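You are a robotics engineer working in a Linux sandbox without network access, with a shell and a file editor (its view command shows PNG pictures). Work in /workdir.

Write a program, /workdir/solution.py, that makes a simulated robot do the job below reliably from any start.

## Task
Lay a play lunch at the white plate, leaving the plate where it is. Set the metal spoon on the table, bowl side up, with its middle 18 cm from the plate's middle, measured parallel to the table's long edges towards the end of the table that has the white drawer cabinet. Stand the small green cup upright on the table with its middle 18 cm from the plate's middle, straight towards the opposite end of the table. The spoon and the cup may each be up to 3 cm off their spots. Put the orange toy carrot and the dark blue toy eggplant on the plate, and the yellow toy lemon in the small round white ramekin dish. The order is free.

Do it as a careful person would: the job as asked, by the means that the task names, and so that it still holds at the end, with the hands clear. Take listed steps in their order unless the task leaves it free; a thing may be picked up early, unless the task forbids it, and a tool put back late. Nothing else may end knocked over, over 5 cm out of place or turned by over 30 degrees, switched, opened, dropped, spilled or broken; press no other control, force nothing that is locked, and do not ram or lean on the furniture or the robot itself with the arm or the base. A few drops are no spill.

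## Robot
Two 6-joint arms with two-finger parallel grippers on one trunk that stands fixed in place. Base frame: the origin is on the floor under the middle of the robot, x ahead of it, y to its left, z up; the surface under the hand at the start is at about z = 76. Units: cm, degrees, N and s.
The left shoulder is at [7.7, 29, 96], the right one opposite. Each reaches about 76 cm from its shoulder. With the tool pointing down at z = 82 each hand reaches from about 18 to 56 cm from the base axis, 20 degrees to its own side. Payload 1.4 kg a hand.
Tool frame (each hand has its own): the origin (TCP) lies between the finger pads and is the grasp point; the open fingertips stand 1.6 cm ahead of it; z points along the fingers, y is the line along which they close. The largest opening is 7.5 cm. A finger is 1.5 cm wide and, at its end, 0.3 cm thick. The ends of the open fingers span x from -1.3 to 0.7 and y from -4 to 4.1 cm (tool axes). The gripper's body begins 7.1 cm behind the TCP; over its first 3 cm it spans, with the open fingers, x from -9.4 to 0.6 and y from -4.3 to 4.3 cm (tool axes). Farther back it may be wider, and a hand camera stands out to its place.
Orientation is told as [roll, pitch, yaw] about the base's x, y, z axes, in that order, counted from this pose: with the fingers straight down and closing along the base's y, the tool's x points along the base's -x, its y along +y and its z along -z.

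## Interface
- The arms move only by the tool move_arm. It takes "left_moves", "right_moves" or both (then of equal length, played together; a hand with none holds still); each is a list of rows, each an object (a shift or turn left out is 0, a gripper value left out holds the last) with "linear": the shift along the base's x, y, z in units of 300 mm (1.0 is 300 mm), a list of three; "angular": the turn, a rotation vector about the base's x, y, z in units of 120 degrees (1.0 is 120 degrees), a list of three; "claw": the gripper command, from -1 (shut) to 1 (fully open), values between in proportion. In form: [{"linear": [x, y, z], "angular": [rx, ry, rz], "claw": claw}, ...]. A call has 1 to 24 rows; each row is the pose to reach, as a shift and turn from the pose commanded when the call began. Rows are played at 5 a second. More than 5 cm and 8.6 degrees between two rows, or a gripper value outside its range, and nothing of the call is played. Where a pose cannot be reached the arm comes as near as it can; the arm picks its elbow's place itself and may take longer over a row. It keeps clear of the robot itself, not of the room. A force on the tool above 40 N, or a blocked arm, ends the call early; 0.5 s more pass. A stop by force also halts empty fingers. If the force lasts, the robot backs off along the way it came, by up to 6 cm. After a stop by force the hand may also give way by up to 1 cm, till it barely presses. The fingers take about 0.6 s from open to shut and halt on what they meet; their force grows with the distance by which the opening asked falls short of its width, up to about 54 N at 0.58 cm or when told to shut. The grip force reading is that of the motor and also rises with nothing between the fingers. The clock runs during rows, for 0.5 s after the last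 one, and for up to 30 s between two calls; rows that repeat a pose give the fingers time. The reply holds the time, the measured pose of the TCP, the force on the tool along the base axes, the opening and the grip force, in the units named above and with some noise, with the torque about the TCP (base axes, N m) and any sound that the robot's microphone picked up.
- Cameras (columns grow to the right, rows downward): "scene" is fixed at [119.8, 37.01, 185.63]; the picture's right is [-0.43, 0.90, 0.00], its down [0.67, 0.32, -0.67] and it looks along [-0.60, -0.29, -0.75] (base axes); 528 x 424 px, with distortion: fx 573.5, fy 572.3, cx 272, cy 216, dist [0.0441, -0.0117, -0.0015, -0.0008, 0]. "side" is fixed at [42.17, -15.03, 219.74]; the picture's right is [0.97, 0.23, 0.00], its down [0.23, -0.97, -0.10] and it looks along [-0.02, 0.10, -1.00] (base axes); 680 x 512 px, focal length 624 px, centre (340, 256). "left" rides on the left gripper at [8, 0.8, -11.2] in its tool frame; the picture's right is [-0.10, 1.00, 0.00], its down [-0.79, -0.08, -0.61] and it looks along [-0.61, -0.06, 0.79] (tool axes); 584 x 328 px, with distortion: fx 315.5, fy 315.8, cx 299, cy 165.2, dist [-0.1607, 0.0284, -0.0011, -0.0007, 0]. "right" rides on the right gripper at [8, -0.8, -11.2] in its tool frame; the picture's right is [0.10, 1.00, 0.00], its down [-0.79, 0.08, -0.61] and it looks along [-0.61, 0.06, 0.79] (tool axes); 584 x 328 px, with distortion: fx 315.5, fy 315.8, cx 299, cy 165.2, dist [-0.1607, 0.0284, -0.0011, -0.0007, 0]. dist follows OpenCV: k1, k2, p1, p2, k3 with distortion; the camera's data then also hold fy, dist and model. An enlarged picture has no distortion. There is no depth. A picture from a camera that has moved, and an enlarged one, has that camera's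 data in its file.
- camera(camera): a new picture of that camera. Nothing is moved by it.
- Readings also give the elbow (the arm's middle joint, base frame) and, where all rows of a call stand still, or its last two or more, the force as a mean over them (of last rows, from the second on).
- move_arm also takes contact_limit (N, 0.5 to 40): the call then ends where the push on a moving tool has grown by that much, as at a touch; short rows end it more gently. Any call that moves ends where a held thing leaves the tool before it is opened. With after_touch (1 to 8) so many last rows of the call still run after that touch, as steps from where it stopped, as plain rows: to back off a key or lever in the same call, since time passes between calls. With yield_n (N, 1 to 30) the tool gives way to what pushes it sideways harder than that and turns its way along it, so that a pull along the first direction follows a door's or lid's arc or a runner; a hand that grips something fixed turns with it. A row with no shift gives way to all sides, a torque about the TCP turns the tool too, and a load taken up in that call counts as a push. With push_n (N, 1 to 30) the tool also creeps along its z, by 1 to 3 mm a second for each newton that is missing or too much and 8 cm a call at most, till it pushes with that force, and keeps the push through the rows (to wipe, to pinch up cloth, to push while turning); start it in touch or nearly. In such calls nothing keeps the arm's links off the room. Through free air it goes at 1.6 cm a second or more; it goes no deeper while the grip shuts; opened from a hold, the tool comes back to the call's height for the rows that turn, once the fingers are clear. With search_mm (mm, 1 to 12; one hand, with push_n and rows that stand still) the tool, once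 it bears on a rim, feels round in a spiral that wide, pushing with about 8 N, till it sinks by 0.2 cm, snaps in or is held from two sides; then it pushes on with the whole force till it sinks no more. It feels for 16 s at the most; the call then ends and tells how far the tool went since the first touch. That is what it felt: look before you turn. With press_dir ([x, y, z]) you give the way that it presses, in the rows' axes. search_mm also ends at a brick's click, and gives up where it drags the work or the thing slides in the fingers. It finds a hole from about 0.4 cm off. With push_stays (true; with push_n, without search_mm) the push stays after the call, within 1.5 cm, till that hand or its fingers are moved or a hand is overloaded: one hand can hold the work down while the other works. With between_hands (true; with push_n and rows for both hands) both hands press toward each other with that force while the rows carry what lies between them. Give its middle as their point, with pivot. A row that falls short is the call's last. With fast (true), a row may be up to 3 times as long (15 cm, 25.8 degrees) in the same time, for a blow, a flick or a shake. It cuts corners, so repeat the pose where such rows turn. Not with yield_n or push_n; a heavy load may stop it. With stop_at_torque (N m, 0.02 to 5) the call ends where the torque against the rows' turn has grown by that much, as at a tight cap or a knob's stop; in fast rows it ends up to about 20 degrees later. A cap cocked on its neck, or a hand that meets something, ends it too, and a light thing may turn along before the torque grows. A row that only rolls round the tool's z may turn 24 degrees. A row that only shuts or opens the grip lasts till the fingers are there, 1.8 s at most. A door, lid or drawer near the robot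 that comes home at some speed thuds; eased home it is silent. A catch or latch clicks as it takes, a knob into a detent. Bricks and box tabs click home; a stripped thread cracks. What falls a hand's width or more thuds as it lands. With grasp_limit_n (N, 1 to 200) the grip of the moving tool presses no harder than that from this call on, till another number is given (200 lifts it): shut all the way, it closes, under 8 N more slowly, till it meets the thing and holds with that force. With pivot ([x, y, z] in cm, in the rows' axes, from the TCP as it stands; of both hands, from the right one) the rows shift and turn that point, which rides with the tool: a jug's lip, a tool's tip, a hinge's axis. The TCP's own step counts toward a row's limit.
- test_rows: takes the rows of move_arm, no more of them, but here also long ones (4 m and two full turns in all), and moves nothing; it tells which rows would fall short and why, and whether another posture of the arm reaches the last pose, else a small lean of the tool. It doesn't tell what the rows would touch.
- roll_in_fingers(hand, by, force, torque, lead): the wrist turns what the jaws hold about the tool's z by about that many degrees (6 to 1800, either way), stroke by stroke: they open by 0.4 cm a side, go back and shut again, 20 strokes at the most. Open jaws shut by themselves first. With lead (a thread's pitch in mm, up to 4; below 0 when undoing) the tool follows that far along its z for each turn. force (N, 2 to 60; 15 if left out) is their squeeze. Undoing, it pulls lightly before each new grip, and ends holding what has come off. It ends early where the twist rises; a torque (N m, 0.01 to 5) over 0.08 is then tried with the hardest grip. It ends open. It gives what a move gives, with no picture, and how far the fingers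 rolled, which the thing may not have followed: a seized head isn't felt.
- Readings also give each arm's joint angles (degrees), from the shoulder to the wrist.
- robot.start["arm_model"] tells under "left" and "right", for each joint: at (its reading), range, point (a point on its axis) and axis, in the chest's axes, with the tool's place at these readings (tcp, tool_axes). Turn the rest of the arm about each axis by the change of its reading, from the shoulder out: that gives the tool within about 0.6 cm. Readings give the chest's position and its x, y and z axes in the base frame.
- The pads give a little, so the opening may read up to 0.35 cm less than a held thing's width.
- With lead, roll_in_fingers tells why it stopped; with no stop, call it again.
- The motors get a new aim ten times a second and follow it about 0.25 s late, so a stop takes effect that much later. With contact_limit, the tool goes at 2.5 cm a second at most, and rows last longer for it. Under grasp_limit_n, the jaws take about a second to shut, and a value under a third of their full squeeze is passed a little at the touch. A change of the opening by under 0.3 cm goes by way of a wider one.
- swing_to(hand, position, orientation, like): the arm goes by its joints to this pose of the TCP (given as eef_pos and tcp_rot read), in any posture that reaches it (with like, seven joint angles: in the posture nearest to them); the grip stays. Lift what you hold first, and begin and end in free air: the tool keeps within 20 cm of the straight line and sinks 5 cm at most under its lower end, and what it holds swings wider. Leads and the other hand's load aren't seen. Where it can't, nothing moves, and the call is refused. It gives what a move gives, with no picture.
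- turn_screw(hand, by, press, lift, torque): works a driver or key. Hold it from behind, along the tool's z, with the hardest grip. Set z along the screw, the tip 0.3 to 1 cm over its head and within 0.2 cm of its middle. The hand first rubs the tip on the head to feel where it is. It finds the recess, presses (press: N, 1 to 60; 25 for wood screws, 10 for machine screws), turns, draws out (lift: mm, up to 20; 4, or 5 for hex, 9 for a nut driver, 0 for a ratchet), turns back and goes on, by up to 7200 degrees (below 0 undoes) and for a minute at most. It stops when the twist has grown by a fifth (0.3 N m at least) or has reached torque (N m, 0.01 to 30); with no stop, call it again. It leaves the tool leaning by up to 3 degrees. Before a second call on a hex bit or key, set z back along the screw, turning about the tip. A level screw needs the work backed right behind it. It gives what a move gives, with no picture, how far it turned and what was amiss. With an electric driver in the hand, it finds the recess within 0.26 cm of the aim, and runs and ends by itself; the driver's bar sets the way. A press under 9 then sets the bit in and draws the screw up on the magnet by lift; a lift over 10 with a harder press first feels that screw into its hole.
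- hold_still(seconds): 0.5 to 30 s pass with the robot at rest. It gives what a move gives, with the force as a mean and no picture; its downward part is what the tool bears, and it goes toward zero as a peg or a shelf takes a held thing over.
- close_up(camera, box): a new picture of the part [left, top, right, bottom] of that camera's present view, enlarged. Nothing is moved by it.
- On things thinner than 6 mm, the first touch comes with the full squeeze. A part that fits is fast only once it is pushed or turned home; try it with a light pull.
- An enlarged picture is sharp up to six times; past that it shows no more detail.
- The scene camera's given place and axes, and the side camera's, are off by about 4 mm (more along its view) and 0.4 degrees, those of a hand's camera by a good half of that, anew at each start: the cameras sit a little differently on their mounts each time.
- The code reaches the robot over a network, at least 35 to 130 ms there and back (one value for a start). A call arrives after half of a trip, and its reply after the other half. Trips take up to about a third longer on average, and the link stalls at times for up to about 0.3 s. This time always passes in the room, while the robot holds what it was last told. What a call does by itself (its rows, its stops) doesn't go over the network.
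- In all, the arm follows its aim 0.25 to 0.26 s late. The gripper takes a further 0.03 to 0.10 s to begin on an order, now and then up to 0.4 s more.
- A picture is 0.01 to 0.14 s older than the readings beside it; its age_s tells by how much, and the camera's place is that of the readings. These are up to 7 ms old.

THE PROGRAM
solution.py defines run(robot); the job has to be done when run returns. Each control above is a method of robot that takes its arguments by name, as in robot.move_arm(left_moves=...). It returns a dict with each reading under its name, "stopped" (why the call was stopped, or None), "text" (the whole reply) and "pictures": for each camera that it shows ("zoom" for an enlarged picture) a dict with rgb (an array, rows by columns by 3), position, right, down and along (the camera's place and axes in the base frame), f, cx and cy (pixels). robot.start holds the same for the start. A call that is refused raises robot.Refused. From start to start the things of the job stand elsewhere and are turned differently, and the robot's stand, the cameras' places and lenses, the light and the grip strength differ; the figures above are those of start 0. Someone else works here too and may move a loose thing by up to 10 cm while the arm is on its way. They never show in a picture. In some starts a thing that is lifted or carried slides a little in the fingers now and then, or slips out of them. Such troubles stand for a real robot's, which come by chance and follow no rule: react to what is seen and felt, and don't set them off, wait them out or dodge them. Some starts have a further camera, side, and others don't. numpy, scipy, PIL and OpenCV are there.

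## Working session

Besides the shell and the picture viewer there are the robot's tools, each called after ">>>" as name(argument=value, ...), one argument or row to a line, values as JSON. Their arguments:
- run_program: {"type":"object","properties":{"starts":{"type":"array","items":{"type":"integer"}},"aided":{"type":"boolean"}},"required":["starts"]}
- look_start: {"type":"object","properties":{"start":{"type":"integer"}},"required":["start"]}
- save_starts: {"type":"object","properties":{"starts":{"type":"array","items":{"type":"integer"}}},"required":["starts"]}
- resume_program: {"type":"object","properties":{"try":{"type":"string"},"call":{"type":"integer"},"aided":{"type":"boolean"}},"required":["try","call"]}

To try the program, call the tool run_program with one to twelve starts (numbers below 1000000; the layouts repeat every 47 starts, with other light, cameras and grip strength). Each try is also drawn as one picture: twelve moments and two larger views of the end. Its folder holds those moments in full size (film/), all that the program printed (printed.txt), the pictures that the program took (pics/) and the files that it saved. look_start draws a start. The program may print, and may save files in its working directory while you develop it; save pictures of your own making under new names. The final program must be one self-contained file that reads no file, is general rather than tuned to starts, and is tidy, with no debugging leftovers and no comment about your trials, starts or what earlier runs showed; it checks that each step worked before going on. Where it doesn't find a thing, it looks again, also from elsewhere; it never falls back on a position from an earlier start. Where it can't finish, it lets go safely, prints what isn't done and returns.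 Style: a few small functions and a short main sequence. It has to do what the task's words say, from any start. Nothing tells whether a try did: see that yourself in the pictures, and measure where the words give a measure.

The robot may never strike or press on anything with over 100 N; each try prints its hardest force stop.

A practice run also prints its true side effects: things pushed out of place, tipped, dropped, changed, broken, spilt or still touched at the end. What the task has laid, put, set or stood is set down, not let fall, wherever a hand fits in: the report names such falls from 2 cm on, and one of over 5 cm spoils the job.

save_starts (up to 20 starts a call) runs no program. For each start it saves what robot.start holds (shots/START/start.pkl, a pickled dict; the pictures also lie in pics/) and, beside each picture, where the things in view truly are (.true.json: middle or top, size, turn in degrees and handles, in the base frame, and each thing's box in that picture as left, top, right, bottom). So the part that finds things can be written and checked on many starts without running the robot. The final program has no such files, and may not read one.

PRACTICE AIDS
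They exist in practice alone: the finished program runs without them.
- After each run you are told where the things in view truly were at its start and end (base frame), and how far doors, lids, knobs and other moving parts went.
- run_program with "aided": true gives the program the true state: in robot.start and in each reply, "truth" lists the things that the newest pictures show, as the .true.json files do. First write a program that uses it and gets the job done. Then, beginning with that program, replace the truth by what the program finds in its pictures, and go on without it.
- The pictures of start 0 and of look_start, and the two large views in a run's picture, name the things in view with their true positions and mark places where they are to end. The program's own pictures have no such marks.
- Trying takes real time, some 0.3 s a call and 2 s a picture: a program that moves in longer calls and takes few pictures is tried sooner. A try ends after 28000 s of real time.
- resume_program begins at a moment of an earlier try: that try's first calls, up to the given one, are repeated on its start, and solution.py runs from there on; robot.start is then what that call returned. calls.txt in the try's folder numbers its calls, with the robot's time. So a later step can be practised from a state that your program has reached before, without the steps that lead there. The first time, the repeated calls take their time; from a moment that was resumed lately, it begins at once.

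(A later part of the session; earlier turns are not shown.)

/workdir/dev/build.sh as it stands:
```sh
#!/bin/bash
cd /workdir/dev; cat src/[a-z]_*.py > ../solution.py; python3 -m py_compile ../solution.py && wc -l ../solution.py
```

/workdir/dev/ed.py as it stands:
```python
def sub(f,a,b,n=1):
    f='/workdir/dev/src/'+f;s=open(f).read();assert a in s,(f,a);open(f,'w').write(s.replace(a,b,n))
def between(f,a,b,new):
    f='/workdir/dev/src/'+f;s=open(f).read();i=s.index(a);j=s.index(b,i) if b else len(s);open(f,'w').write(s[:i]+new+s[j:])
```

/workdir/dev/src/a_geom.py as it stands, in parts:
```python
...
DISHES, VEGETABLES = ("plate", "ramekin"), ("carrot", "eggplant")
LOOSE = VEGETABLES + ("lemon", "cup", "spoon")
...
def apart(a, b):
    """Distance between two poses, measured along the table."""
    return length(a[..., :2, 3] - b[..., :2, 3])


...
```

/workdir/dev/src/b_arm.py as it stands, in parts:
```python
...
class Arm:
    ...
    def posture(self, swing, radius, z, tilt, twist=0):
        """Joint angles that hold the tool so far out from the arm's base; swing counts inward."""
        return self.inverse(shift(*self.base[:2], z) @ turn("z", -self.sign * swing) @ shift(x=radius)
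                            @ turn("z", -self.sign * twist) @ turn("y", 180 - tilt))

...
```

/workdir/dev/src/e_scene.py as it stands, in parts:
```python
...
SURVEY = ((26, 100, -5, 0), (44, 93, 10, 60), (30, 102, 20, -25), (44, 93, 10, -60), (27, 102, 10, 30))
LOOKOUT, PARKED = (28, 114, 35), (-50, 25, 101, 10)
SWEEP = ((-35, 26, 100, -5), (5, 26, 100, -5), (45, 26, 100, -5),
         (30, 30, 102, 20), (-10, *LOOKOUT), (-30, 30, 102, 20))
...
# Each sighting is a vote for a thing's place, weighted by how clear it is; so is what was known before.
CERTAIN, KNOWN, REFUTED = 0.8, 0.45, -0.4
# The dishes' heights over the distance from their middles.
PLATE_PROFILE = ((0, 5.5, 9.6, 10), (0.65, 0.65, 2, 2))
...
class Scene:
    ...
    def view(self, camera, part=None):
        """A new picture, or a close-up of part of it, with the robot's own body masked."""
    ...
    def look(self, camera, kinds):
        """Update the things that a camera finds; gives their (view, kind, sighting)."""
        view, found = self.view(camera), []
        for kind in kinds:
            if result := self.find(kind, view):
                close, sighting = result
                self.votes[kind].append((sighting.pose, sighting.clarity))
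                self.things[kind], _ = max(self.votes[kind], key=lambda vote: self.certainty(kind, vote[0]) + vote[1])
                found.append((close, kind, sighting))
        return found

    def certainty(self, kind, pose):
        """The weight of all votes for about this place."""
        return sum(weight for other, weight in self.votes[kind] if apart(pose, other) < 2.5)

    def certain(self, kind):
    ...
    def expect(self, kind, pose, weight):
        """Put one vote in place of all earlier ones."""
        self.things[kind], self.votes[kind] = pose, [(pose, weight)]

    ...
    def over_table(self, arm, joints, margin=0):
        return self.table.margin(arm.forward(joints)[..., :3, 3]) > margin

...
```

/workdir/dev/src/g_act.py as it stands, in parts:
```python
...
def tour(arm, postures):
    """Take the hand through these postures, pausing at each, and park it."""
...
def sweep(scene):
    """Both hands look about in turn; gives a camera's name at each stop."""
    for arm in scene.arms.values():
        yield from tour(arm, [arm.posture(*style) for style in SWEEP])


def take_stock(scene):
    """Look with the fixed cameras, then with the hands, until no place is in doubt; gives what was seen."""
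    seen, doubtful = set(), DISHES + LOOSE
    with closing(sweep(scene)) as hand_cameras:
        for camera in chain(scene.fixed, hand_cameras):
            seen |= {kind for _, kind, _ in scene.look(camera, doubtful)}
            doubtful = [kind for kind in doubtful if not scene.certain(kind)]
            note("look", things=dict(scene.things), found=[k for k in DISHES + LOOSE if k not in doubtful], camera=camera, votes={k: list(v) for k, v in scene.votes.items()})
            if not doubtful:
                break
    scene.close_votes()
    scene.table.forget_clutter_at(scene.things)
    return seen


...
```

View /workdir/runs/020_start105/film.png

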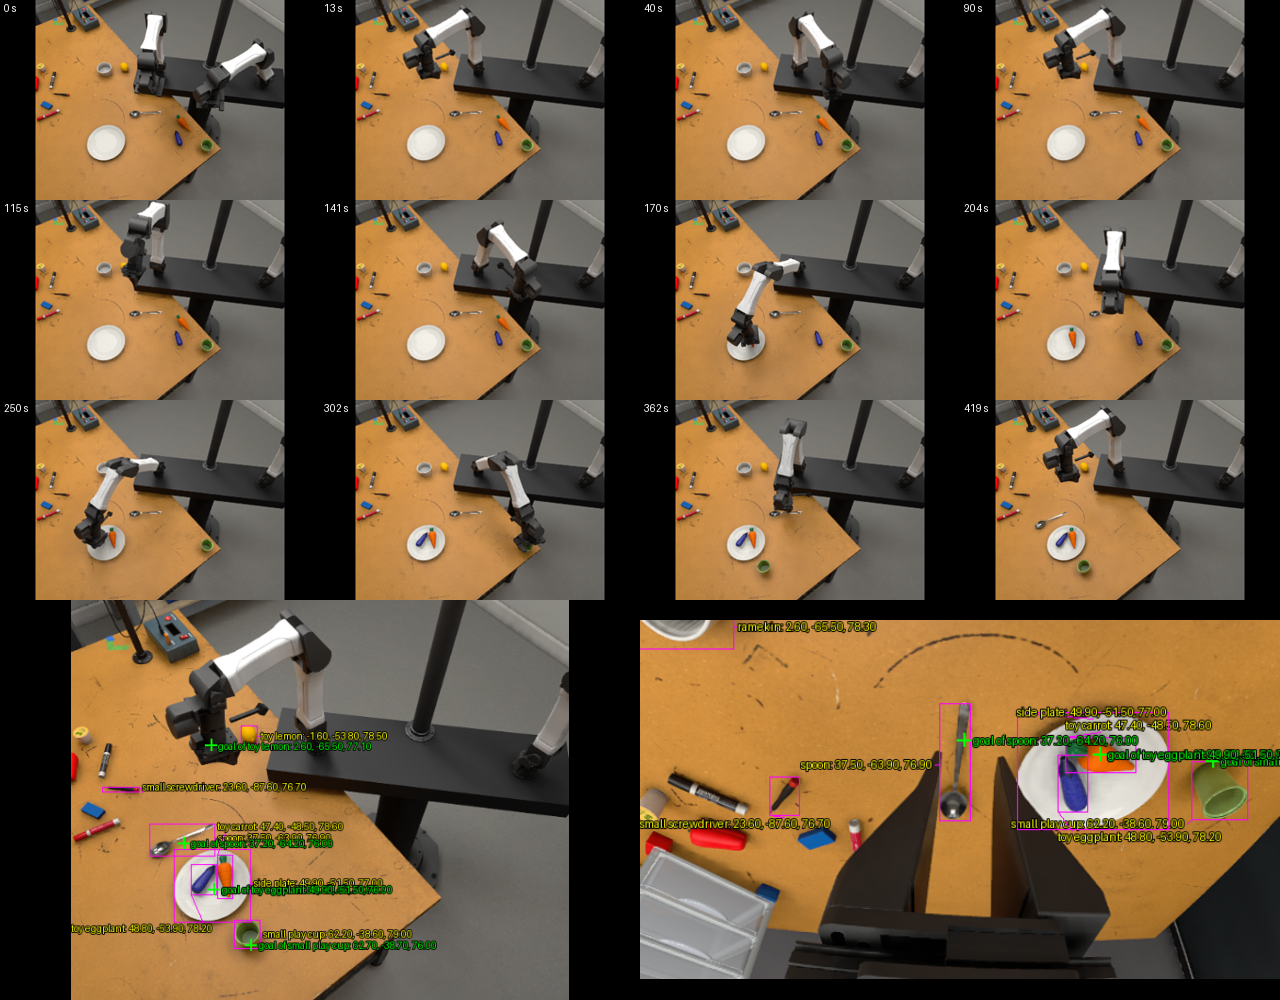

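```bash
cd /workdir/dev; python3 - <<'E'
from ed import *
sub('e_scene.py','''LOOKOUT, PARKED = (28, 114, 35), (-50, 25, 101, 10)''','''LOOKOUT, PARKED, ASIDE = (28, 114, 35), (-50, 25, 101, 10), (-95, 26, 100, -5)''')
sub('e_scene.py','''CERTAIN, KNOWN, REFUTED = 0.8, 0.45, -0.4
''','''Vote = namedtuple("Vote", "pose weight voter")
CERTAIN, KNOWN, REFUTED = 0.8, 0.45, -0.4
''')
sub('e_scene.py','''                self.votes[kind].append((sighting.pose, sighting.clarity))
                self.things[kind], _ = max(self.votes[kind], key=lambda vote: self.certainty(kind, vote[0]) + vote[1])
''','''                self.votes[kind].append(Vote(sighting.pose, sighting.clarity, view if view.arm else camera))
                best = max(self.votes[kind], key=lambda vote: self.certainty(kind, vote.pose) + vote.weight)
                self.things[kind] = best.pose
''')
sub('e_scene.py','''        """The weight of all votes for about this place."""
        return sum(weight for other, weight in self.votes[kind] if apart(pose, other) < 2.5)
''','''        """The weight of the votes for about this place; of a fixed camera's votes, only the clearest counts."""
        votes = sorted(self.votes[kind], key=lambda vote: vote.weight)
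        return sum({vote.voter: vote.weight for vote in votes if apart(pose, vote.pose) < 2.5}.values())
''')
sub('e_scene.py','''pose, [(pose, weight)]''','''pose, [Vote(pose, weight, None)]''')
sub('g_act.py','''        yield from tour(arm, [arm.posture(*style) for style in SWEEP])
''','''        styles = SWEEP + (ASIDE,) * int(scene.over_table(arm, arm.posture(*ASIDE)))
        yield from tour(arm, [arm.posture(*style) for style in styles])
''')
sub('g_act.py','''    """Look with the fixed cameras, then with the hands, until no place is in doubt; gives what was seen."""
    seen, doubtful = set(), DISHES + LOOSE
    with closing(sweep(scene)) as hand_cameras:
        for camera in chain(scene.fixed, hand_cameras):
''','''    """Look until no place is in doubt; gives what was seen.

    The fixed cameras look first, and again at each stop of the sweep, where the arm hides other things.
    """
    seen, doubtful = set(), DISHES + LOOSE
    with closing(sweep(scene)) as hands:
        for camera in chain(scene.fixed, chain.from_iterable((hand, *scene.fixed) for hand in hands)):
''')
sub('g_act.py',''', votes={k: list(v) for k, v in scene.votes.items()}''',''', votes={k: [x[:2] for x in v] for k, v in scene.votes.items()}''')
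E
./build.sh; cat src/c_vision.py src/d_table.py
```

```text
1298 ../solution.py


# ---------------------------------------------------------------- pictures

# An error vector holds a camera's shift and turn on its mount (6) and, for a hand's camera,
# the offsets of the arm's joints (6) and the shift of the arm's base (3).
NO_ERROR = np.zeros(15)


def colour_masks(rgb):
    """Which pixels may belong to what. Colours are taken relative to the table's own."""
    image = cv2.GaussianBlur(rgb.astype(np.float32), (0, 0), 0.7)
    hue, saturation, value = cv2.split(cv2.cvtColor(image, cv2.COLOR_RGB2HSV))
    woody = (abs(hue - 33) < 9) & (abs(saturation - 0.63) < 0.24) & (value > 0.45 * np.percentile(value, 90))
    wood = np.median(image[woody], 0) if woody.sum() > 300 else np.percentile(value, 90) * np.array([1, 0.7, 0.35])
    image, wood = image + 0.03 * wood[1], wood + 0.03 * wood[1]
    r, light, b = cv2.split(np.log(image / wood))
    # The wood's sheen varies with the view, so blueness is scaled to put plain grey at 0.68.
    plain = np.log(wood[1] / wood[2])
    red, blue = r - light, np.interp(b - light, (-5, 0, plain, plain + 5), (-5, 0, 0.68, 5.68))
    grey = (abs(red + 0.42) < 0.18) & (abs(blue - 0.62) < 0.33)
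    shade = np.minimum(light, 0)
    leaf = (red < -0.8) & (blue < 0.8)
    masks = {
        "table": (abs(red) < 0.14) & (abs(blue) < 0.45) & (light > -0.55),
        "plate": grey & (light > -0.15),
        "ramekin": grey & (light > -0.1),
        "ramekin's inside": grey & (light > -0.8),
        "cabinet": grey & (light > -0.3),
        "cup": (red < -0.2) & (red > -1.15) & (blue < np.minimum(0.33, -0.85 * red - 0.12)) & (light < 0.4),
        "lemon": (blue < -0.7 + 0.4 * np.maximum(shade, -0.8)) & (red > -0.45) & (red < 0.12 - 0.35 * shade),
        "carrot": (red > 0.27) & (blue < np.minimum(r, 0) - 0.2) | leaf,
        "eggplant": (blue > 1.05 + 0.2 * np.minimum(light + 0.5, 0)) & (red > -0.8) & (b > -1.2),
        "spoon": (red < -0.11) & (red > -0.7) & (blue > 0.05) & (blue < 1.2) | (light < -1.3) & (red < 0.1),
    }
    return {name: mask.astype(np.uint8) for name, mask in masks.items()}


def grown(mask, pixels):
    return (cv2.distanceTransform(1 - mask, cv2.DIST_L2, 3) <= pixels).astype(np.uint8)


def contours(mask):
    return [c[:, 0] for c in cv2.findContours(mask, cv2.RETR_EXTERNAL, cv2.CHAIN_APPROX_NONE)[0]]


def beyond_hull(mask):
    """All that lies outside the convex hull of a mask's larger pieces."""
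    pieces = contours(cv2.morphologyEx(mask, cv2.MORPH_OPEN, np.ones((3, 3))))
    areas = [cv2.contourArea(piece) for piece in pieces]
    beyond = np.ones_like(mask)
    if pieces:
        large = [piece for piece, area in zip(pieces, areas) if area >= 0.03 * max(areas)]
        cv2.fillConvexPoly(beyond, cv2.convexHull(np.vstack(large)), 0)
    return beyond


def outside_by(points, polygon):
    """Signed distance of points from a convex polygon."""
    side = np.roll(polygon, -1, 0) - polygon
    normal = side[:, ::-1] * (1, -1) / (np.linalg.norm(side, axis=1, keepdims=True) + 1e-9)
    return (points @ normal.T - (polygon * normal).sum(1)).max(1)


class View:
    """A picture, freed of distortion, with the pose of its camera."""

    def __init__(self, camera, picture, arm=None):
        self.camera, self.arm = camera, arm
        self.lens = np.array([[picture["f"], 0, picture["cx"] - 0.5],
                              [0, picture.get("fy", picture["f"]), picture["cy"] - 0.5], [0, 0, 1]])
        distortion = np.array(picture.get("dist", np.zeros(5)), float)
        self.masks = colour_masks(cv2.undistort(picture["rgb"], self.lens, distortion))
        filled = cv2.undistort(np.full(picture["rgb"].shape[:2], 255, np.uint8), self.lens, distortion)
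        self.hidden = np.pad(filled[1:-1, 1:-1] < 255, 1, constant_values=True).astype(np.uint8)
        self.off_table = beyond_hull(self.masks["table"])
        self.told = arm.camera if arm else camera_pose(picture)
        self.joints = arm.joints if arm else None
        self.pose = self.corrected_pose(NO_ERROR)
        if arm:
            self.hide(gripper_parts(arm.width), arm.pose, 7)

    def corrected_pose(self, error):
        pose = self.told @ nudge(error[:6])
        return shift(*error[12:]) @ self.arm.forward(self.joints + error[6:12]) @ pose if self.arm else pose

    def project(self, points):
        local = (points - self.pose[:3, 3]) @ self.pose[:3, :3]
        return (local[:, :2] / np.maximum(local[:, 2:], 0.5)) * self.lens.diagonal()[:2] + self.lens[:2, 2]

    def on_level(self, pixels, z):
        """Where the rays of these pixels meet a height; rays near the horizon end far away."""
        rays = np.c_[pixels, np.ones(len(pixels))] @ np.linalg.inv(self.lens).T @ self.pose[:3, :3].T
        return self.pose[:3, 3] + rays * (z - self.pose[2, 3]) / np.minimum(rays[:, 2:], -0.01)

    def sample(self, mask, points):
        """A mask's values at points in the room; 0 outside the picture."""
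        x, y = np.round(self.project(points)).astype(int).T
        return np.pad(mask, 1)[np.clip(y + 1, 0, mask.shape[0] + 1), np.clip(x + 1, 0, mask.shape[1] + 1)] > 0

    def depth(self, points):
        return (points - self.pose[:3, 3]) @ self.pose[:3, 2]

    def scale(self, pose):
        """Pixels per cm at a pose."""
        return self.lens[0, 0] / max(self.depth(pose[:3, 3]), 5.0)

    def outlines(self, parts, pose):
        pixels = [self.project(placed(pose, part)) for part in parts]
        return [p[cv2.convexHull(p.astype(np.float32), returnPoints=False)[:, 0]] for p in pixels]

    def cover(self, parts, pose):
        """The mask of convex parts at a pose."""
        mask = np.zeros_like(self.hidden)
        for outline in self.outlines(parts, pose):
            cv2.fillConvexPoly(mask, np.round(np.clip(outline, -2e4, 2e4) * 8).astype(np.int32), 1, shift=3)
        return mask

    def hide(self, parts, pose, pixels):
        """Disregard what these parts cover, and so many pixels round it."""
        ahead = [part for part in parts if self.depth(placed(pose, part)).min() > 1]
        self.hidden |= grown(self.cover(ahead, pose), pixels)

    def bare_share(self, kind, pose):
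        """How much of the place where a thing should be shows bare table."""
        cover = self.cover(SHAPES[kind].parts, pose)
        return (cover & self.masks["table"]).sum() / max(cover.sum(), 1)


class Sighting(namedtuple("Sighting", "pose support visible")):
    """visible: the share of a thing's outline that is in view; support: how much of that the picture bears out."""

    @property
    def clarity(self):
        return self.support * self.visible


# How far a fit may shift (x, y, z) and turn (about x, y, z) a thing, and how far round it the edges are sought.
ON_TABLE = np.array([3, 3, 0.02, 0.1, 0.1, 60])
ROUGHLY_ON_TABLE = np.array([4, 4, 2, 0.1, 0.1, 60])
NEARLY_ON_TABLE = np.array([2, 2, 0.2, 0.1, 0.1, 60])
WIDE_BANDS = (2.5, 1.2, 0.7)


def edge_points(mask, kind, blocked):
    """Points on the outer edge of a thing's mask, without those where something hides it."""
    pieces = contours(mask)
    largest = max(map(len, pieces), default=0)
    pieces = [piece for piece in pieces if len(piece) > max(8, 0.12 * largest)]
    if not pieces:
        return np.zeros((0, 2), int)
    points = np.vstack(pieces)
    if kind != "spoon":
        points = points[outside_by(points, cv2.convexHull(points)[:, 0]) > -2]
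    return points[blocked[points[:, 1], points[:, 0]] == 0]


def outline_step(view, kind, pose, step, freedom, edge, noise):
    """The shift and turn (6) and the swelling in pixels (1) that lay a thing's outline on edge points."""
    def misfit(step):
        outlines = view.outlines(SHAPES[kind].parts, pose @ nudge(step[:6]))
        gap = (np.min([outside_by(edge, outline) for outline in outlines], 0) + 0.5 - step[6]) / noise
        robust = np.sign(gap) * np.sqrt(np.log1p(gap ** 2))
        return np.r_[robust * np.sqrt(60 / len(edge)), step[:6] / freedom, step[6] / 0.3]

    sizes = np.r_[np.minimum(freedom, (1, 1, 1, 10, 10, 10)), 0.3]
    return least_squares(misfit, step, x_scale=sizes, method="lm", ftol=1e-4, max_nfev=250).x


def judged(view, kind, pose, mask, blocked):
    """The sighting of a thing at a pose, going by a mask's edges."""
    cover = view.cover(SHAPES[kind].parts, pose)
    if not cover.any():
        return Sighting(pose, 0.0, 0.0)
    x, y = np.vstack(contours(cover)).T
    rim = cv2.drawContours(np.zeros_like(mask), [piece[:, None] for piece in contours(mask)], -1, 1)
    near, free = grown(rim, 1.2 + 0.2 * view.scale(pose))[y, x], blocked[y, x] == 0
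    return Sighting(pose, float(near[free].sum() / max(free.sum(), 15)), float(free.mean()))


def fit(view, kind, pose, freedom, hidden, bands=WIDE_BANDS):
    """Move a thing's outline onto the edges of its colour, seeking them in ever narrower bands round it."""
    hidden = view.hidden | hidden
    blocked, step = grown(hidden, 2), np.zeros(7)
    for band in bands:
        scale = view.scale(pose @ nudge(step[:6]))
        zone = grown(view.cover(SHAPES[kind].parts, pose @ nudge(step[:6])), band * scale + 1)
        mask = view.masks[kind] & zone & (1 - hidden)
        edge = edge_points(mask, kind, blocked | grown(1 - zone, 1.5))
        if len(edge) < 12:
            return Sighting(pose, 0.0, 0.0)
        step = outline_step(view, kind, pose, step, freedom, edge[::len(edge) // 120 + 1], 0.6 + 0.1 * band * scale)
    return judged(view, kind, pose @ nudge(step[:6]), mask, blocked)


def candidates(view, kind, plausible, freedom, hidden):
    """Sightings at all blobs of a thing's colour and size that lie at a plausible place."""
    shape, mask = SHAPES[kind], view.masks.get(kind + "'s inside", view.masks[kind]) & (1 - (view.hidden | hidden))
    core_x, core_z, radius = shape.core
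    found = []
    for piece in contours(mask):
        if len(piece) < 16:
            continue
        outline = cv2.convexHull(piece) if kind == "ramekin" else piece[:, None]
        blob = cv2.drawContours(np.zeros_like(mask), [outline], -1, 1, -1)
        _, depth, _, pixel = cv2.minMaxLoc(cv2.distanceTransform(blob, cv2.DIST_L2, 3))
        x, y, _ = view.on_level([pixel], TABLE_Z + core_z)[0]
        core = shift(x, y, TABLE_Z)
        if not (plausible(core) and 0.4 < depth / view.scale(core) / radius < 1.5):
            continue
        guesses = core @ turn("z", np.arange(0, 1 if shape.round else 360, 10)) @ shift(x=-core_x)
        covers = [view.cover(shape.parts, guess) for guess in guesses]
        best = guesses[np.argmax([(cover & mask).sum() - 0.4 * cover.sum() for cover in covers])]
        both_ways = [best, best @ turn("z", 180)] if kind in VEGETABLES else [best]
        fits = [fit(view, kind, guess, freedom, hidden) for guess in both_ways]
        found.append(max(fits, key=lambda sighting: sighting.support))
    return found


# ---------------------------------------------------------------- table and calibration

class Table:
    """The table's rectangle as the views show it. along points to the cabinet's end, if that was seen."""

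    def __init__(self, views):
        x, y = np.meshgrid(np.arange(-80.0, 170), np.arange(-170.0, 170))
        points = np.c_[x.ravel(), y.ravel(), np.full(x.size, TABLE_Z)]

        def shown(pick):
            hits = [view.sample(pick(view) & (1 - view.hidden), points) for view in views]
            return np.any(hits, 0).reshape(x.shape).astype(np.uint8)

        seen, wood = shown(lambda view: 1), shown(lambda view: view.masks["table"])
        top, other = largest_patch(wood, 3).ravel(), (seen > wood).ravel()
        if top.sum() < 500:
            raise Setback("the table is not in view")
        # The right turn of the rectangle is the one that takes in least of what is not wood.
        counts = []
        for angle in np.arange(0, 90, 0.5):
            self.enclose(points[top], angle)
            counts.append((self.margin(points[other]) > 0).sum())
        self.enclose(points[top], np.argmin(counts) / 2)
        on_top = (other & (self.margin(points) > 1)).reshape(x.shape).astype(np.uint8)
        self.clutter = points[cv2.morphologyEx(on_top, cv2.MORPH_OPEN, np.ones((2, 2))).ravel() > 0]
        self.white = points, on_top & shown(lambda view: view.masks["cabinet"])
        self.along = None

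    def enclose(self, points, angle):
        """Lay the rectangle round the points at this turn."""
        self.axes = turn("z", angle)[:3, :2]
        self.low, self.high = np.percentile(points @ self.axes, (0.2, 99.8), axis=0)

    def margin(self, points):
        """How far points lie inside the table's edge."""
        local = points @ self.axes
        return np.minimum(local - self.low, self.high - local).min(-1)

    def forget_clutter_at(self, things):
        """Clutter is whatever lies on the table apart from the things of the job."""
        for kind, pose in things.items():
            points = placed(pose, np.vstack(SHAPES[kind].parts))
            radius = 4 + points[:, 2].max() - TABLE_Z
            outline = cv2.convexHull(points[:, :2].astype(np.float32))[:, 0]
            self.clutter = self.clutter[outside_by(self.clutter[:, :2], outline) > radius]

    def find_cabinet(self, dishes):
        """The cabinet is the largest white patch that is not a dish."""
        points, white = self.white
        for pose in dishes:
            white = white & (length(points - pose[:3, 3]) > 16).reshape(white.shape)
        cabinet = points[largest_patch(white, 5).ravel()]
        long = np.argmax(self.high - self.low)
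        if len(cabinet) > 100:
            off_middle = cabinet.mean(0) @ self.axes[:, long] - (self.low + self.high)[long] / 2
            self.along = self.axes[:, long] * np.sign(off_middle)


def largest_patch(mask, least_width):
    _, labels, stats, _ = cv2.connectedComponentsWithStats(
        cv2.morphologyEx(mask, cv2.MORPH_OPEN, np.ones((least_width, least_width))))
    return labels == 1 + np.argmax(np.r_[stats[1:, cv2.CC_STAT_AREA], 0])


# How large the errors are expected to be. The stand's error shifts both arms alike.
FIXED_CAMERA_ERROR = np.array([0.4, 0.4, 0.8, 0.4, 0.4, 0.4] + [0] * 9)
HAND_CAMERA_ERROR = np.array([0.15, 0.15, 0.15, 0.25, 0.25, 0.25, 0.5, 0.4, 0.6, 3.0, 2.0, 2.5, 0.4, 0.15, 0.15])
STAND_ERROR = np.array([1.0, 1.0, 0.7])


def core_of(kind, pose):
    x, z, _ = SHAPES[kind].core
    return (pose @ (x, 0, z, 1))[..., :3]


def calibration(sightings):
    """The errors of cameras and joints with which all (view, kind, sighting) agree best."""
    views = list({id(view): view for view, _, _ in sightings}.values())
    cameras, kinds = sorted({view.camera for view in views}), sorted({kind for _, kind, _ in sightings})
    spread = np.array([HAND_CAMERA_ERROR if camera in HANDS else FIXED_CAMERA_ERROR for camera in cameras])
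    of_view = [views.index(view) for view, _, _ in sightings]
    of_kind = np.array([kinds.index(kind) for _, kind, _ in sightings])
    cores = np.array([core_of(kind, sighting.pose) for _, kind, sighting in sightings])
    rays = np.array([(core - view.pose[:3, 3]) @ view.pose[:3, :3] for core, (view, _, _) in zip(cores, sightings)])
    trust = np.array([sighting.support * sighting.visible ** 2 for _, _, sighting in sightings])[:, None]
    by_hand = np.array([view.camera in HANDS for view, _, _ in sightings])
    marks = np.array([np.median(cores[of_kind == i, :2], 0) for i in range(len(kinds))])
    levels = [TABLE_Z + SHAPES[kind].core[1] for kind in kinds]

    def errors(unknowns):
        stand = np.r_[np.zeros(12), unknowns[-3:] * STAND_ERROR]
        return dict(zip(cameras, unknowns[:spread.size].reshape(spread.shape) * spread + stand))

    def misfit(unknowns):
        error, (dx, dy, size) = errors(unknowns), unknowns[spread.size:-3].reshape(3, -1)
        eyes = np.array([view.corrected_pose(error[view.camera]) for view in views])[of_view]
        places = np.c_[marks + 5 * np.c_[dx, dy], levels][of_kind]
        expected = np.einsum("ni,nij->nj", places - eyes[:, :3, 3], eyes[:, :3, :3])
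        ratio = length(rays) / length(expected)
        sideways = (expected * ratio[:, None] - rays) / np.where(by_hand, 0.1 + 0.003 * length(rays), 0.15)[:, None]
        gaps = np.c_[sideways, by_hand * (ratio - 1 - 0.015 * size[of_kind]) / 0.02] * trust
        return np.r_[(gaps / (1 + (gaps ** 2).sum(1, keepdims=True) / 4) ** 0.3).ravel(), unknowns]

    return errors(least_squares(misfit, np.zeros(spread.size + 3 * len(kinds) + 3), ftol=1e-4).x)
```

>>> run_program(
  starts=[105,293,387,191,285,434,76,78,79,116,117,121],
  aided=true,
)

```text
start 105: the program ran to its end; ended at 412 s after 479 calls; force stops 0; side effects: none; picture: runs/021_start105/film.png
truly, at the start (base frame, cm): spoon middle [29.0, -34.1, 76.9], turned -75.0 degrees; work table top [42.4, -77.8, 76.0], turned -135.0 degrees; small play cup middle [45.4, 1.3, 79.0], turned -41.0 degrees; toy carrot middle [32.8, -11.8, 78.0], turned -133.0 degrees; side plate middle [49.9, -51.5, 77.0], turned -135.0 degrees; toy eggplant middle [41.9, -13.8, 77.6], turned 23.0 degrees; toy lemon middle [-1.6, -53.8, 78.5], turned -141.0 degrees; ramekin middle [2.6, -65.5, 78.3], turned -172.0 degrees
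truly, at the end (base frame, cm): spoon middle [37.5, -64.0, 76.9], turned -48.0 degrees; work table top [42.4, -77.8, 76.0], turned -135.0 degrees; small play cup middle [62.7, -38.6, 79.0], turned -86.0 degrees; toy carrot middle [46.5, -51.3, 78.6], turned 121.0 degrees; side plate middle [49.9, -51.5, 77.0], turned -135.0 degrees; toy eggplant middle [51.5, -48.5, 78.2], turned -29.0 degrees; toy lemon middle [3.1, -65.5, 79.3], turned -29.0 degrees; ramekin middle [2.7, -65.5, 78.3], turned -171.0 degrees; small screwdriver middle [23.6, -87.6, 76.7], turned -88.0 degrees
no side
The lunch is laid.
real 922 cpu 80 calls 641

start 293: the program ran to its end; ended at 260 s after 229 calls; force stops 0; side effects: none; picture: runs/021_start293/film.png
truly, at the start (base frame, cm): spoon middle [29.0, -34.1, 76.9], turned -75.0 degrees; work table top [42.4, -77.8, 76.0], turned -135.0 degrees; small play cup middle [45.4, 1.3, 79.0], turned -41.0 degrees; toy carrot middle [32.8, -11.8, 78.0], turned -133.0 degrees; side plate middle [49.9, -51.5, 77.0], turned -135.0 degrees; toy eggplant middle [41.9, -13.8, 77.6], turned 23.0 degrees; toy lemon middle [-1.6, -53.8, 78.5], turned -141.0 degrees; ramekin middle [2.5, -65.5, 78.3], turned -172.0 degrees
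truly, at the end (base frame, cm): spoon middle [37.8, -63.8, 76.9], turned -52.0 degrees; work table top [42.4, -77.8, 76.0], turned -135.0 degrees; small play cup middle [62.5, -38.3, 79.0], turned -85.0 degrees; toy carrot middle [51.2, -47.8, 78.6], turned 161.0 degrees; side plate middle [49.9, -51.5, 77.0], turned -135.0 degrees; toy eggplant middle [48.4, -52.9, 78.2], turned -41.0 degrees; toy lemon middle [2.5, -65.4, 79.3], turned -120.0 degrees; ramekin middle [2.5, -65.5, 78.3], turned -172.0 degrees; small screwdriver middle [23.6, -87.6, 76.7], turned -88.0 degrees
The lunch is laid.
real 584 cpu 64 calls 279

start 387: the program ran to its end; ended at 264 s after 215 calls; force stops 0; side effects: none; picture: runs/021_start387/film.png
truly, at the start (base frame, cm): spoon middle [29.0, -34.1, 76.9], turned -75.0 degrees; work table top [42.4, -77.8, 76.0], turned -135.0 degrees; small play cup middle [45.4, 1.3, 79.0], turned -41.0 degrees; toy carrot middle [32.8, -11.8, 78.0], turned -133.0 degrees; side plate middle [49.9, -51.5, 77.0], turned -135.0 degrees; toy eggplant middle [41.9, -13.8, 77.6], turned 23.0 degrees; toy lemon middle [-1.6, -53.8, 78.5], turned -141.0 degrees; ramekin middle [2.5, -65.5, 78.3], turned -172.0 degrees
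truly, at the end (base frame, cm): spoon middle [38.2, -63.6, 76.9], turned -50.0 degrees; work table top [42.4, -77.8, 76.0], turned -135.0 degrees; small play cup middle [63.1, -38.2, 79.0], turned -84.0 degrees; toy carrot middle [47.3, -49.9, 78.6], turned 100.0 degrees; side plate middle [49.9, -51.5, 77.0], turned -135.0 degrees; toy eggplant middle [53.0, -48.9, 78.2], turned -61.0 degrees; toy lemon middle [2.7, -65.8, 79.3], turned -89.0 degrees; ramekin middle [2.6, -65.5, 78.3], turned -172.0 degrees; small screwdriver middle [23.6, -87.6, 76.7], turned -88.0 degrees
The lunch is laid.
real 548 cpu 63 calls 264

start 191: the program ran to its end; ended at 257 s after 222 calls; force stops 0; side effects: none; picture: runs/021_start191/film.png
truly, at the start (base frame, cm): spoon middle [38.0, 17.3, 76.9], turned 15.0 degrees; work table top [81.3, 46.0, 76.0], turned -45.0 degrees; small play cup middle [12.4, 51.2, 79.0], turned 172.0 degrees; toy carrot middle [23.5, 28.7, 78.0], turned 73.0 degrees; side plate middle [51.3, 50.8, 77.0], turned -45.0 degrees; toy eggplant middle [20.2, 43.1, 77.6], turned -169.0 degrees; toy lemon middle [47.7, 3.8, 78.5], turned 140.0 degrees; ramekin middle [68.9, 16.6, 78.3], turned -59.0 degrees
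truly, at the end (base frame, cm): spoon middle [63.7, 37.6, 76.9], turned 20.0 degrees; work table top [81.3, 46.0, 76.0], turned -45.0 degrees; small play cup middle [38.2, 63.2, 79.0], turned 150.0 degrees; toy carrot middle [48.8, 47.5, 78.6], turned -70.0 degrees; side plate middle [51.3, 50.9, 77.0], turned -45.0 degrees; toy eggplant middle [53.2, 52.4, 78.2], turned -49.0 degrees; toy lemon middle [68.7, 16.2, 79.3], turned 171.0 degrees; ramekin middle [68.9, 16.5, 78.3], turned -58.0 degrees
Setback: the left arm stopped early (stopped in row 1 (left hand): the held thing left the tool; the commanded pose is now the measured one)
The lunch is laid.
real 559 cpu 63 calls 279

start 285: the program ran to its end; ended at 259 s after 233 calls; force stops 0; side effects: none; picture: runs/021_start285/film.png
truly, at the start (base frame, cm): spoon middle [38.0, 17.3, 76.9], turned 15.0 degrees; work table top [81.3, 46.0, 76.0], turned -45.0 degrees; small play cup middle [12.4, 51.2, 79.0], turned 172.0 degrees; toy carrot middle [23.5, 28.7, 78.0], turned 73.0 degrees; side plate middle [51.2, 50.9, 77.0], turned -45.0 degrees; toy eggplant middle [20.2, 43.1, 77.6], turned -169.0 degrees; toy lemon middle [47.7, 3.8, 78.5], turned 140.0 degrees; ramekin middle [68.9, 16.6, 78.3], turned -59.0 degrees
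truly, at the end (base frame, cm): spoon middle [64.1, 37.5, 76.9], turned 28.0 degrees; work table top [81.3, 46.0, 76.0], turned -45.0 degrees; small play cup middle [38.2, 63.1, 79.0], turned 151.0 degrees; toy carrot middle [49.3, 47.4, 78.6], turned -61.0 degrees; side plate middle [51.2, 50.9, 77.0], turned -45.0 degrees; toy eggplant middle [53.2, 52.7, 78.2], turned -49.0 degrees; toy lemon middle [68.9, 16.6, 79.3], turned 178.0 degrees; ramekin middle [68.9, 16.7, 78.3], turned -60.0 degrees
Setback: the spoon is not where it was
The lunch is laid.
real 568 cpu 61 calls 288

start 434: the program ran to its end; ended at 295 s after 234 calls; force stops 0; side effects: none; picture: runs/021_start434/film.png
truly, at the start (base frame, cm): spoon middle [29.0, -34.1, 76.9], turned -75.0 degrees; work table top [42.4, -77.8, 76.0], turned -135.0 degrees; small play cup middle [45.4, 1.3, 79.0], turned -41.0 degrees; toy carrot middle [32.8, -11.8, 78.0], turned -133.0 degrees; side plate middle [49.9, -51.5, 77.0], turned -135.0 degrees; toy eggplant middle [41.9, -13.8, 77.6], turned 23.0 degrees; toy lemon middle [-1.6, -53.8, 78.5], turned -141.0 degrees; ramekin middle [2.5, -65.5, 78.3], turned -172.0 degrees
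truly, at the end (base frame, cm): spoon middle [38.1, -63.6, 76.9], turned -49.0 degrees; work table top [42.4, -77.8, 76.0], turned -135.0 degrees; small play cup middle [62.9, -37.9, 79.0], turned -97.0 degrees; toy carrot middle [47.7, -48.6, 78.6], turned -160.0 degrees; side plate middle [49.9, -51.5, 77.0], turned -135.0 degrees; toy eggplant middle [49.5, -53.7, 78.2], turned -20.0 degrees; toy lemon middle [2.6, -65.8, 79.3], turned -70.0 degrees; ramekin middle [2.5, -65.5, 78.3], turned -173.0 degrees; small screwdriver middle [23.6, -87.6, 76.7], turned -88.0 degrees
The lunch is laid.
real 620 cpu 64 calls 283

start 76: the program ran to its end; ended at 279 s after 220 calls; force stops 0; side effects: none; picture: runs/021_start76/film.png
truly, at the start (base frame, cm): spoon middle [48.3, -19.5, 76.9], turned -30.0 degrees; work table top [85.0, -30.0, 76.0], turned -90.0 degrees; small play cup middle [56.5, 29.7, 79.0], turned 88.0 degrees; toy carrot middle [28.4, -5.8, 78.0], turned 115.0 degrees; side plate middle [65.7, 6.6, 77.0], turned -90.0 degrees; toy eggplant middle [35.9, 22.0, 77.6], turned -58.0 degrees; toy lemon middle [29.1, -30.0, 78.5], turned -166.0 degrees; ramekin middle [54.0, -40.2, 78.3], turned 170.0 degrees
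truly, at the end (base frame, cm): spoon middle [65.4, -11.8, 76.9], turned 10.0 degrees; work table top [85.0, -30.0, 76.0], turned -90.0 degrees; small play cup middle [65.8, 24.5, 79.0], turned 84.0 degrees; toy carrot middle [62.0, 4.7, 78.6], turned 150.0 degrees; side plate middle [65.7, 6.6, 77.0], turned -90.0 degrees; toy eggplant middle [64.5, 10.2, 78.2], turned -20.0 degrees; toy lemon middle [53.9, -40.2, 79.3], turned -111.0 degrees; ramekin middle [54.0, -40.2, 78.3], turned 170.0 degrees
The lunch is laid.
real 575 cpu 61 calls 269

start 78: the program ran to its end; ended at 337 s after 273 calls; force stops 0; side effects: none; picture: runs/021_start78/film.png
truly, at the start (base frame, cm): spoon middle [35.3, -16.7, 76.9], turned -30.0 degrees; work table top [85.0, -25.0, 76.0], turned -90.0 degrees; small play cup middle [49.7, 16.8, 79.0], turned -49.0 degrees; toy carrot middle [30.5, 4.9, 78.0], turned 23.0 degrees; side plate middle [61.3, -7.0, 77.0], turned -90.0 degrees; toy eggplant middle [38.9, 27.8, 77.6], turned 51.0 degrees; toy lemon middle [32.2, -36.4, 78.5], turned 16.0 degrees; ramekin middle [57.8, -43.2, 78.3], turned -89.0 degrees
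truly, at the end (base frame, cm): spoon middle [61.0, -25.4, 76.9], turned -177.0 degrees; work table top [85.0, -25.0, 76.0], turned -90.0 degrees; small play cup middle [61.0, 10.6, 79.0], turned -51.0 degrees; toy carrot middle [58.2, -7.2, 78.5], turned 137.0 degrees; side plate middle [61.1, -7.1, 77.0], turned -89.0 degrees; toy eggplant middle [64.6, -9.9, 78.2], turned 47.0 degrees; toy lemon middle [57.6, -43.2, 79.3], turned -13.0 degrees; ramekin middle [57.7, -43.2, 78.3], turned -88.0 degrees; recorder power switch middle [32.9, -87.9, 82.4], turned to -11.0 degrees (shut -11.0, open 11.0)
truly, parts that move: recorder power switch turns from -11 (shut) to 11 (open) degrees: -11 at the start, -11 to -11 on the way, -11 at the end
Setback: the spoon is not where it was
The lunch is laid.
real 710 cpu 78 calls 327

start 79: the program ran to its end; ended at 317 s after 262 calls; force stops 0; side effects: none; picture: runs/021_start79/film.png
truly, at the start (base frame, cm): spoon middle [36.2, -1.0, 76.9], turned -30.0 degrees; work table top [85.0, -20.0, 76.0], turned -90.0 degrees; small play cup middle [49.7, 23.6, 79.0], turned -167.0 degrees; toy carrot middle [38.1, 13.3, 78.0], turned 73.0 degrees; side plate middle [67.2, -0.4, 77.0], turned -90.0 degrees; toy eggplant middle [29.4, 33.0, 77.6], turned 136.0 degrees; toy lemon middle [31.9, -36.7, 78.5], turned 54.0 degrees; ramekin middle [55.3, -40.8, 78.3], turned -84.0 degrees
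truly, at the end (base frame, cm): spoon middle [67.1, -17.8, 76.9], turned 9.0 degrees; work table top [85.0, -20.0, 76.0], turned -90.0 degrees; small play cup middle [67.0, 17.1, 79.0], turned -175.0 degrees; toy carrot middle [65.5, 2.5, 78.6], turned 154.0 degrees; side plate middle [67.2, -0.4, 77.0], turned -90.0 degrees; toy eggplant middle [68.0, -2.4, 78.2], turned -160.0 degrees; toy lemon middle [55.5, -40.7, 79.3], turned -10.0 degrees; ramekin middle [55.3, -40.8, 78.3], turned -84.0 degrees; recorder power switch middle [32.9, -82.9, 82.4], turned to -11.0 degrees (shut -11.0, open 11.0)
truly, parts that move: recorder power switch turns from -11 (shut) to 11 (open) degrees: -11 at the start, -11 to -11 on the way, -11 at the end
no side
The lunch is laid.
real 667 cpu 67 calls 330

start 116: the program ran to its end; ended at 384 s after 315 calls; force stops 0; side effects: none; picture: runs/021_start116/film.png
truly, at the start (base frame, cm): spoon middle [33.5, -4.7, 76.9], turned -30.0 degrees; work table top [85.0, -25.0, 76.0], turned -90.0 degrees; small play cup middle [52.5, 35.2, 79.0], turned 164.0 degrees; toy carrot middle [29.9, 8.8, 78.0], turned 156.0 degrees; side plate middle [71.0, 1.3, 77.0], turned -90.0 degrees; toy eggplant middle [30.0, 28.0, 77.6], turned 155.0 degrees; toy lemon middle [41.0, -34.0, 78.5], turned 165.0 degrees; ramekin middle [57.8, -44.3, 78.3], turned 111.0 degrees
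truly, at the end (base frame, cm): spoon middle [70.5, -16.5, 76.9], turned 10.0 degrees; work table top [85.0, -25.0, 76.0], turned -90.0 degrees; small play cup middle [71.0, 19.3, 79.0], turned 149.0 degrees; toy carrot middle [69.0, 4.6, 78.6], turned 177.0 degrees; side plate middle [71.0, 1.3, 77.0], turned -90.0 degrees; toy eggplant middle [68.7, -2.2, 78.3], turned -157.0 degrees; toy lemon middle [57.9, -44.4, 79.3], turned 172.0 degrees; ramekin middle [57.8, -44.3, 78.3], turned 111.0 degrees; recorder power switch middle [32.9, -87.9, 82.4], turned to -11.0 degrees (shut -11.0, open 11.0)
truly, parts that move: recorder power switch turns from -11 (shut) to 11 (open) degrees: -11 at the start, -11 to -11 on the way, -11 at the end
The lunch is laid.
real 781 cpu 92 calls 391

start 117: the program ran to its end; ended at 264 s after 218 calls; force stops 0; side effects: none; picture: runs/021_start117/film.png
truly, at the start (base frame, cm): spoon middle [31.5, -12.5, 76.9], turned -30.0 degrees; work table top [85.0, -25.0, 76.0], turned -90.0 degrees; small play cup middle [47.0, 29.5, 79.0], turned -137.0 degrees; toy carrot middle [30.6, 4.7, 78.0], turned -110.0 degrees; side plate middle [63.8, -5.9, 77.0], turned -90.0 degrees; toy eggplant middle [29.0, 25.0, 77.6], turned -121.0 degrees; toy lemon middle [37.8, -36.7, 78.5], turned -147.0 degrees; ramekin middle [53.1, -41.4, 78.3], turned -94.0 degrees
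truly, at the end (base frame, cm): spoon middle [62.3, -23.7, 76.9], turned -1.0 degrees; work table top [85.0, -25.0, 76.0], turned -90.0 degrees; small play cup middle [63.8, 12.7, 79.0], turned -148.0 degrees; toy carrot middle [63.5, -8.9, 78.6], turned -176.0 degrees; side plate middle [63.8, -5.9, 77.0], turned -90.0 degrees; toy eggplant middle [62.0, -1.8, 78.3], turned 159.0 degrees; toy lemon middle [53.1, -41.5, 79.3], turned 180.0 degrees; ramekin middle [53.1, -41.4, 78.3], turned -94.0 degrees; recorder power switch middle [32.9, -87.9, 82.4], turned to -11.0 degrees (shut -11.0, open 11.0); memory stick middle [38.9, -87.9, 83.9], turned -90.0 degrees
truly, parts that move: recorder power switch turns from -11 (shut) to 11 (open) degrees: -11 at the start, -11 to -11 on the way, -11 at the end
no side
The lunch is laid.
real 568 cpu 62 calls 267

start 121: the program ran to its end; ended at 284 s after 220 calls; force stops 0; side effects: none; picture: runs/021_start121/film.png
truly, at the start (base frame, cm): spoon middle [30.4, -8.2, 76.9], turned -30.0 degrees; work table top [80.0, -25.0, 76.0], turned -90.0 degrees; small play cup middle [52.0, 25.9, 79.0], turned -161.0 degrees; toy carrot middle [28.3, 9.0, 78.0], turned -13.0 degrees; side plate middle [62.8, -5.5, 77.0], turned -90.0 degrees; toy eggplant middle [39.6, 25.6, 77.6], turned 175.0 degrees; toy lemon middle [32.1, -35.0, 78.5], turned 36.0 degrees; ramekin middle [46.4, -21.6, 78.3], turned 176.0 degrees
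truly, at the end (base frame, cm): spoon middle [61.9, -23.3, 76.9], turned 180.0 degrees; work table top [80.0, -25.0, 76.0], turned -90.0 degrees; small play cup middle [63.2, 13.2, 79.0], turned -175.0 degrees; toy carrot middle [60.2, -3.2, 78.6], turned -140.0 degrees; side plate middle [62.8, -5.5, 77.0], turned -90.0 degrees; toy eggplant middle [64.4, -9.1, 78.2], turned 152.0 degrees; toy lemon middle [46.4, -21.5, 79.3], turned 40.0 degrees; ramekin middle [46.4, -21.6, 78.3], turned 176.0 degrees; recorder power switch middle [27.9, -87.9, 82.4], turned to -11.0 degrees (shut -11.0, open 11.0); memory stick middle [33.9, -87.9, 83.9], turned -90.0 degrees
truly, parts that move: recorder power switch turns from -11 (shut) to 11 (open) degrees: -11 at the start, -11 to -11 on the way, -11 at the end
The lunch is laid.
real 617 cpu 67 calls 269
```

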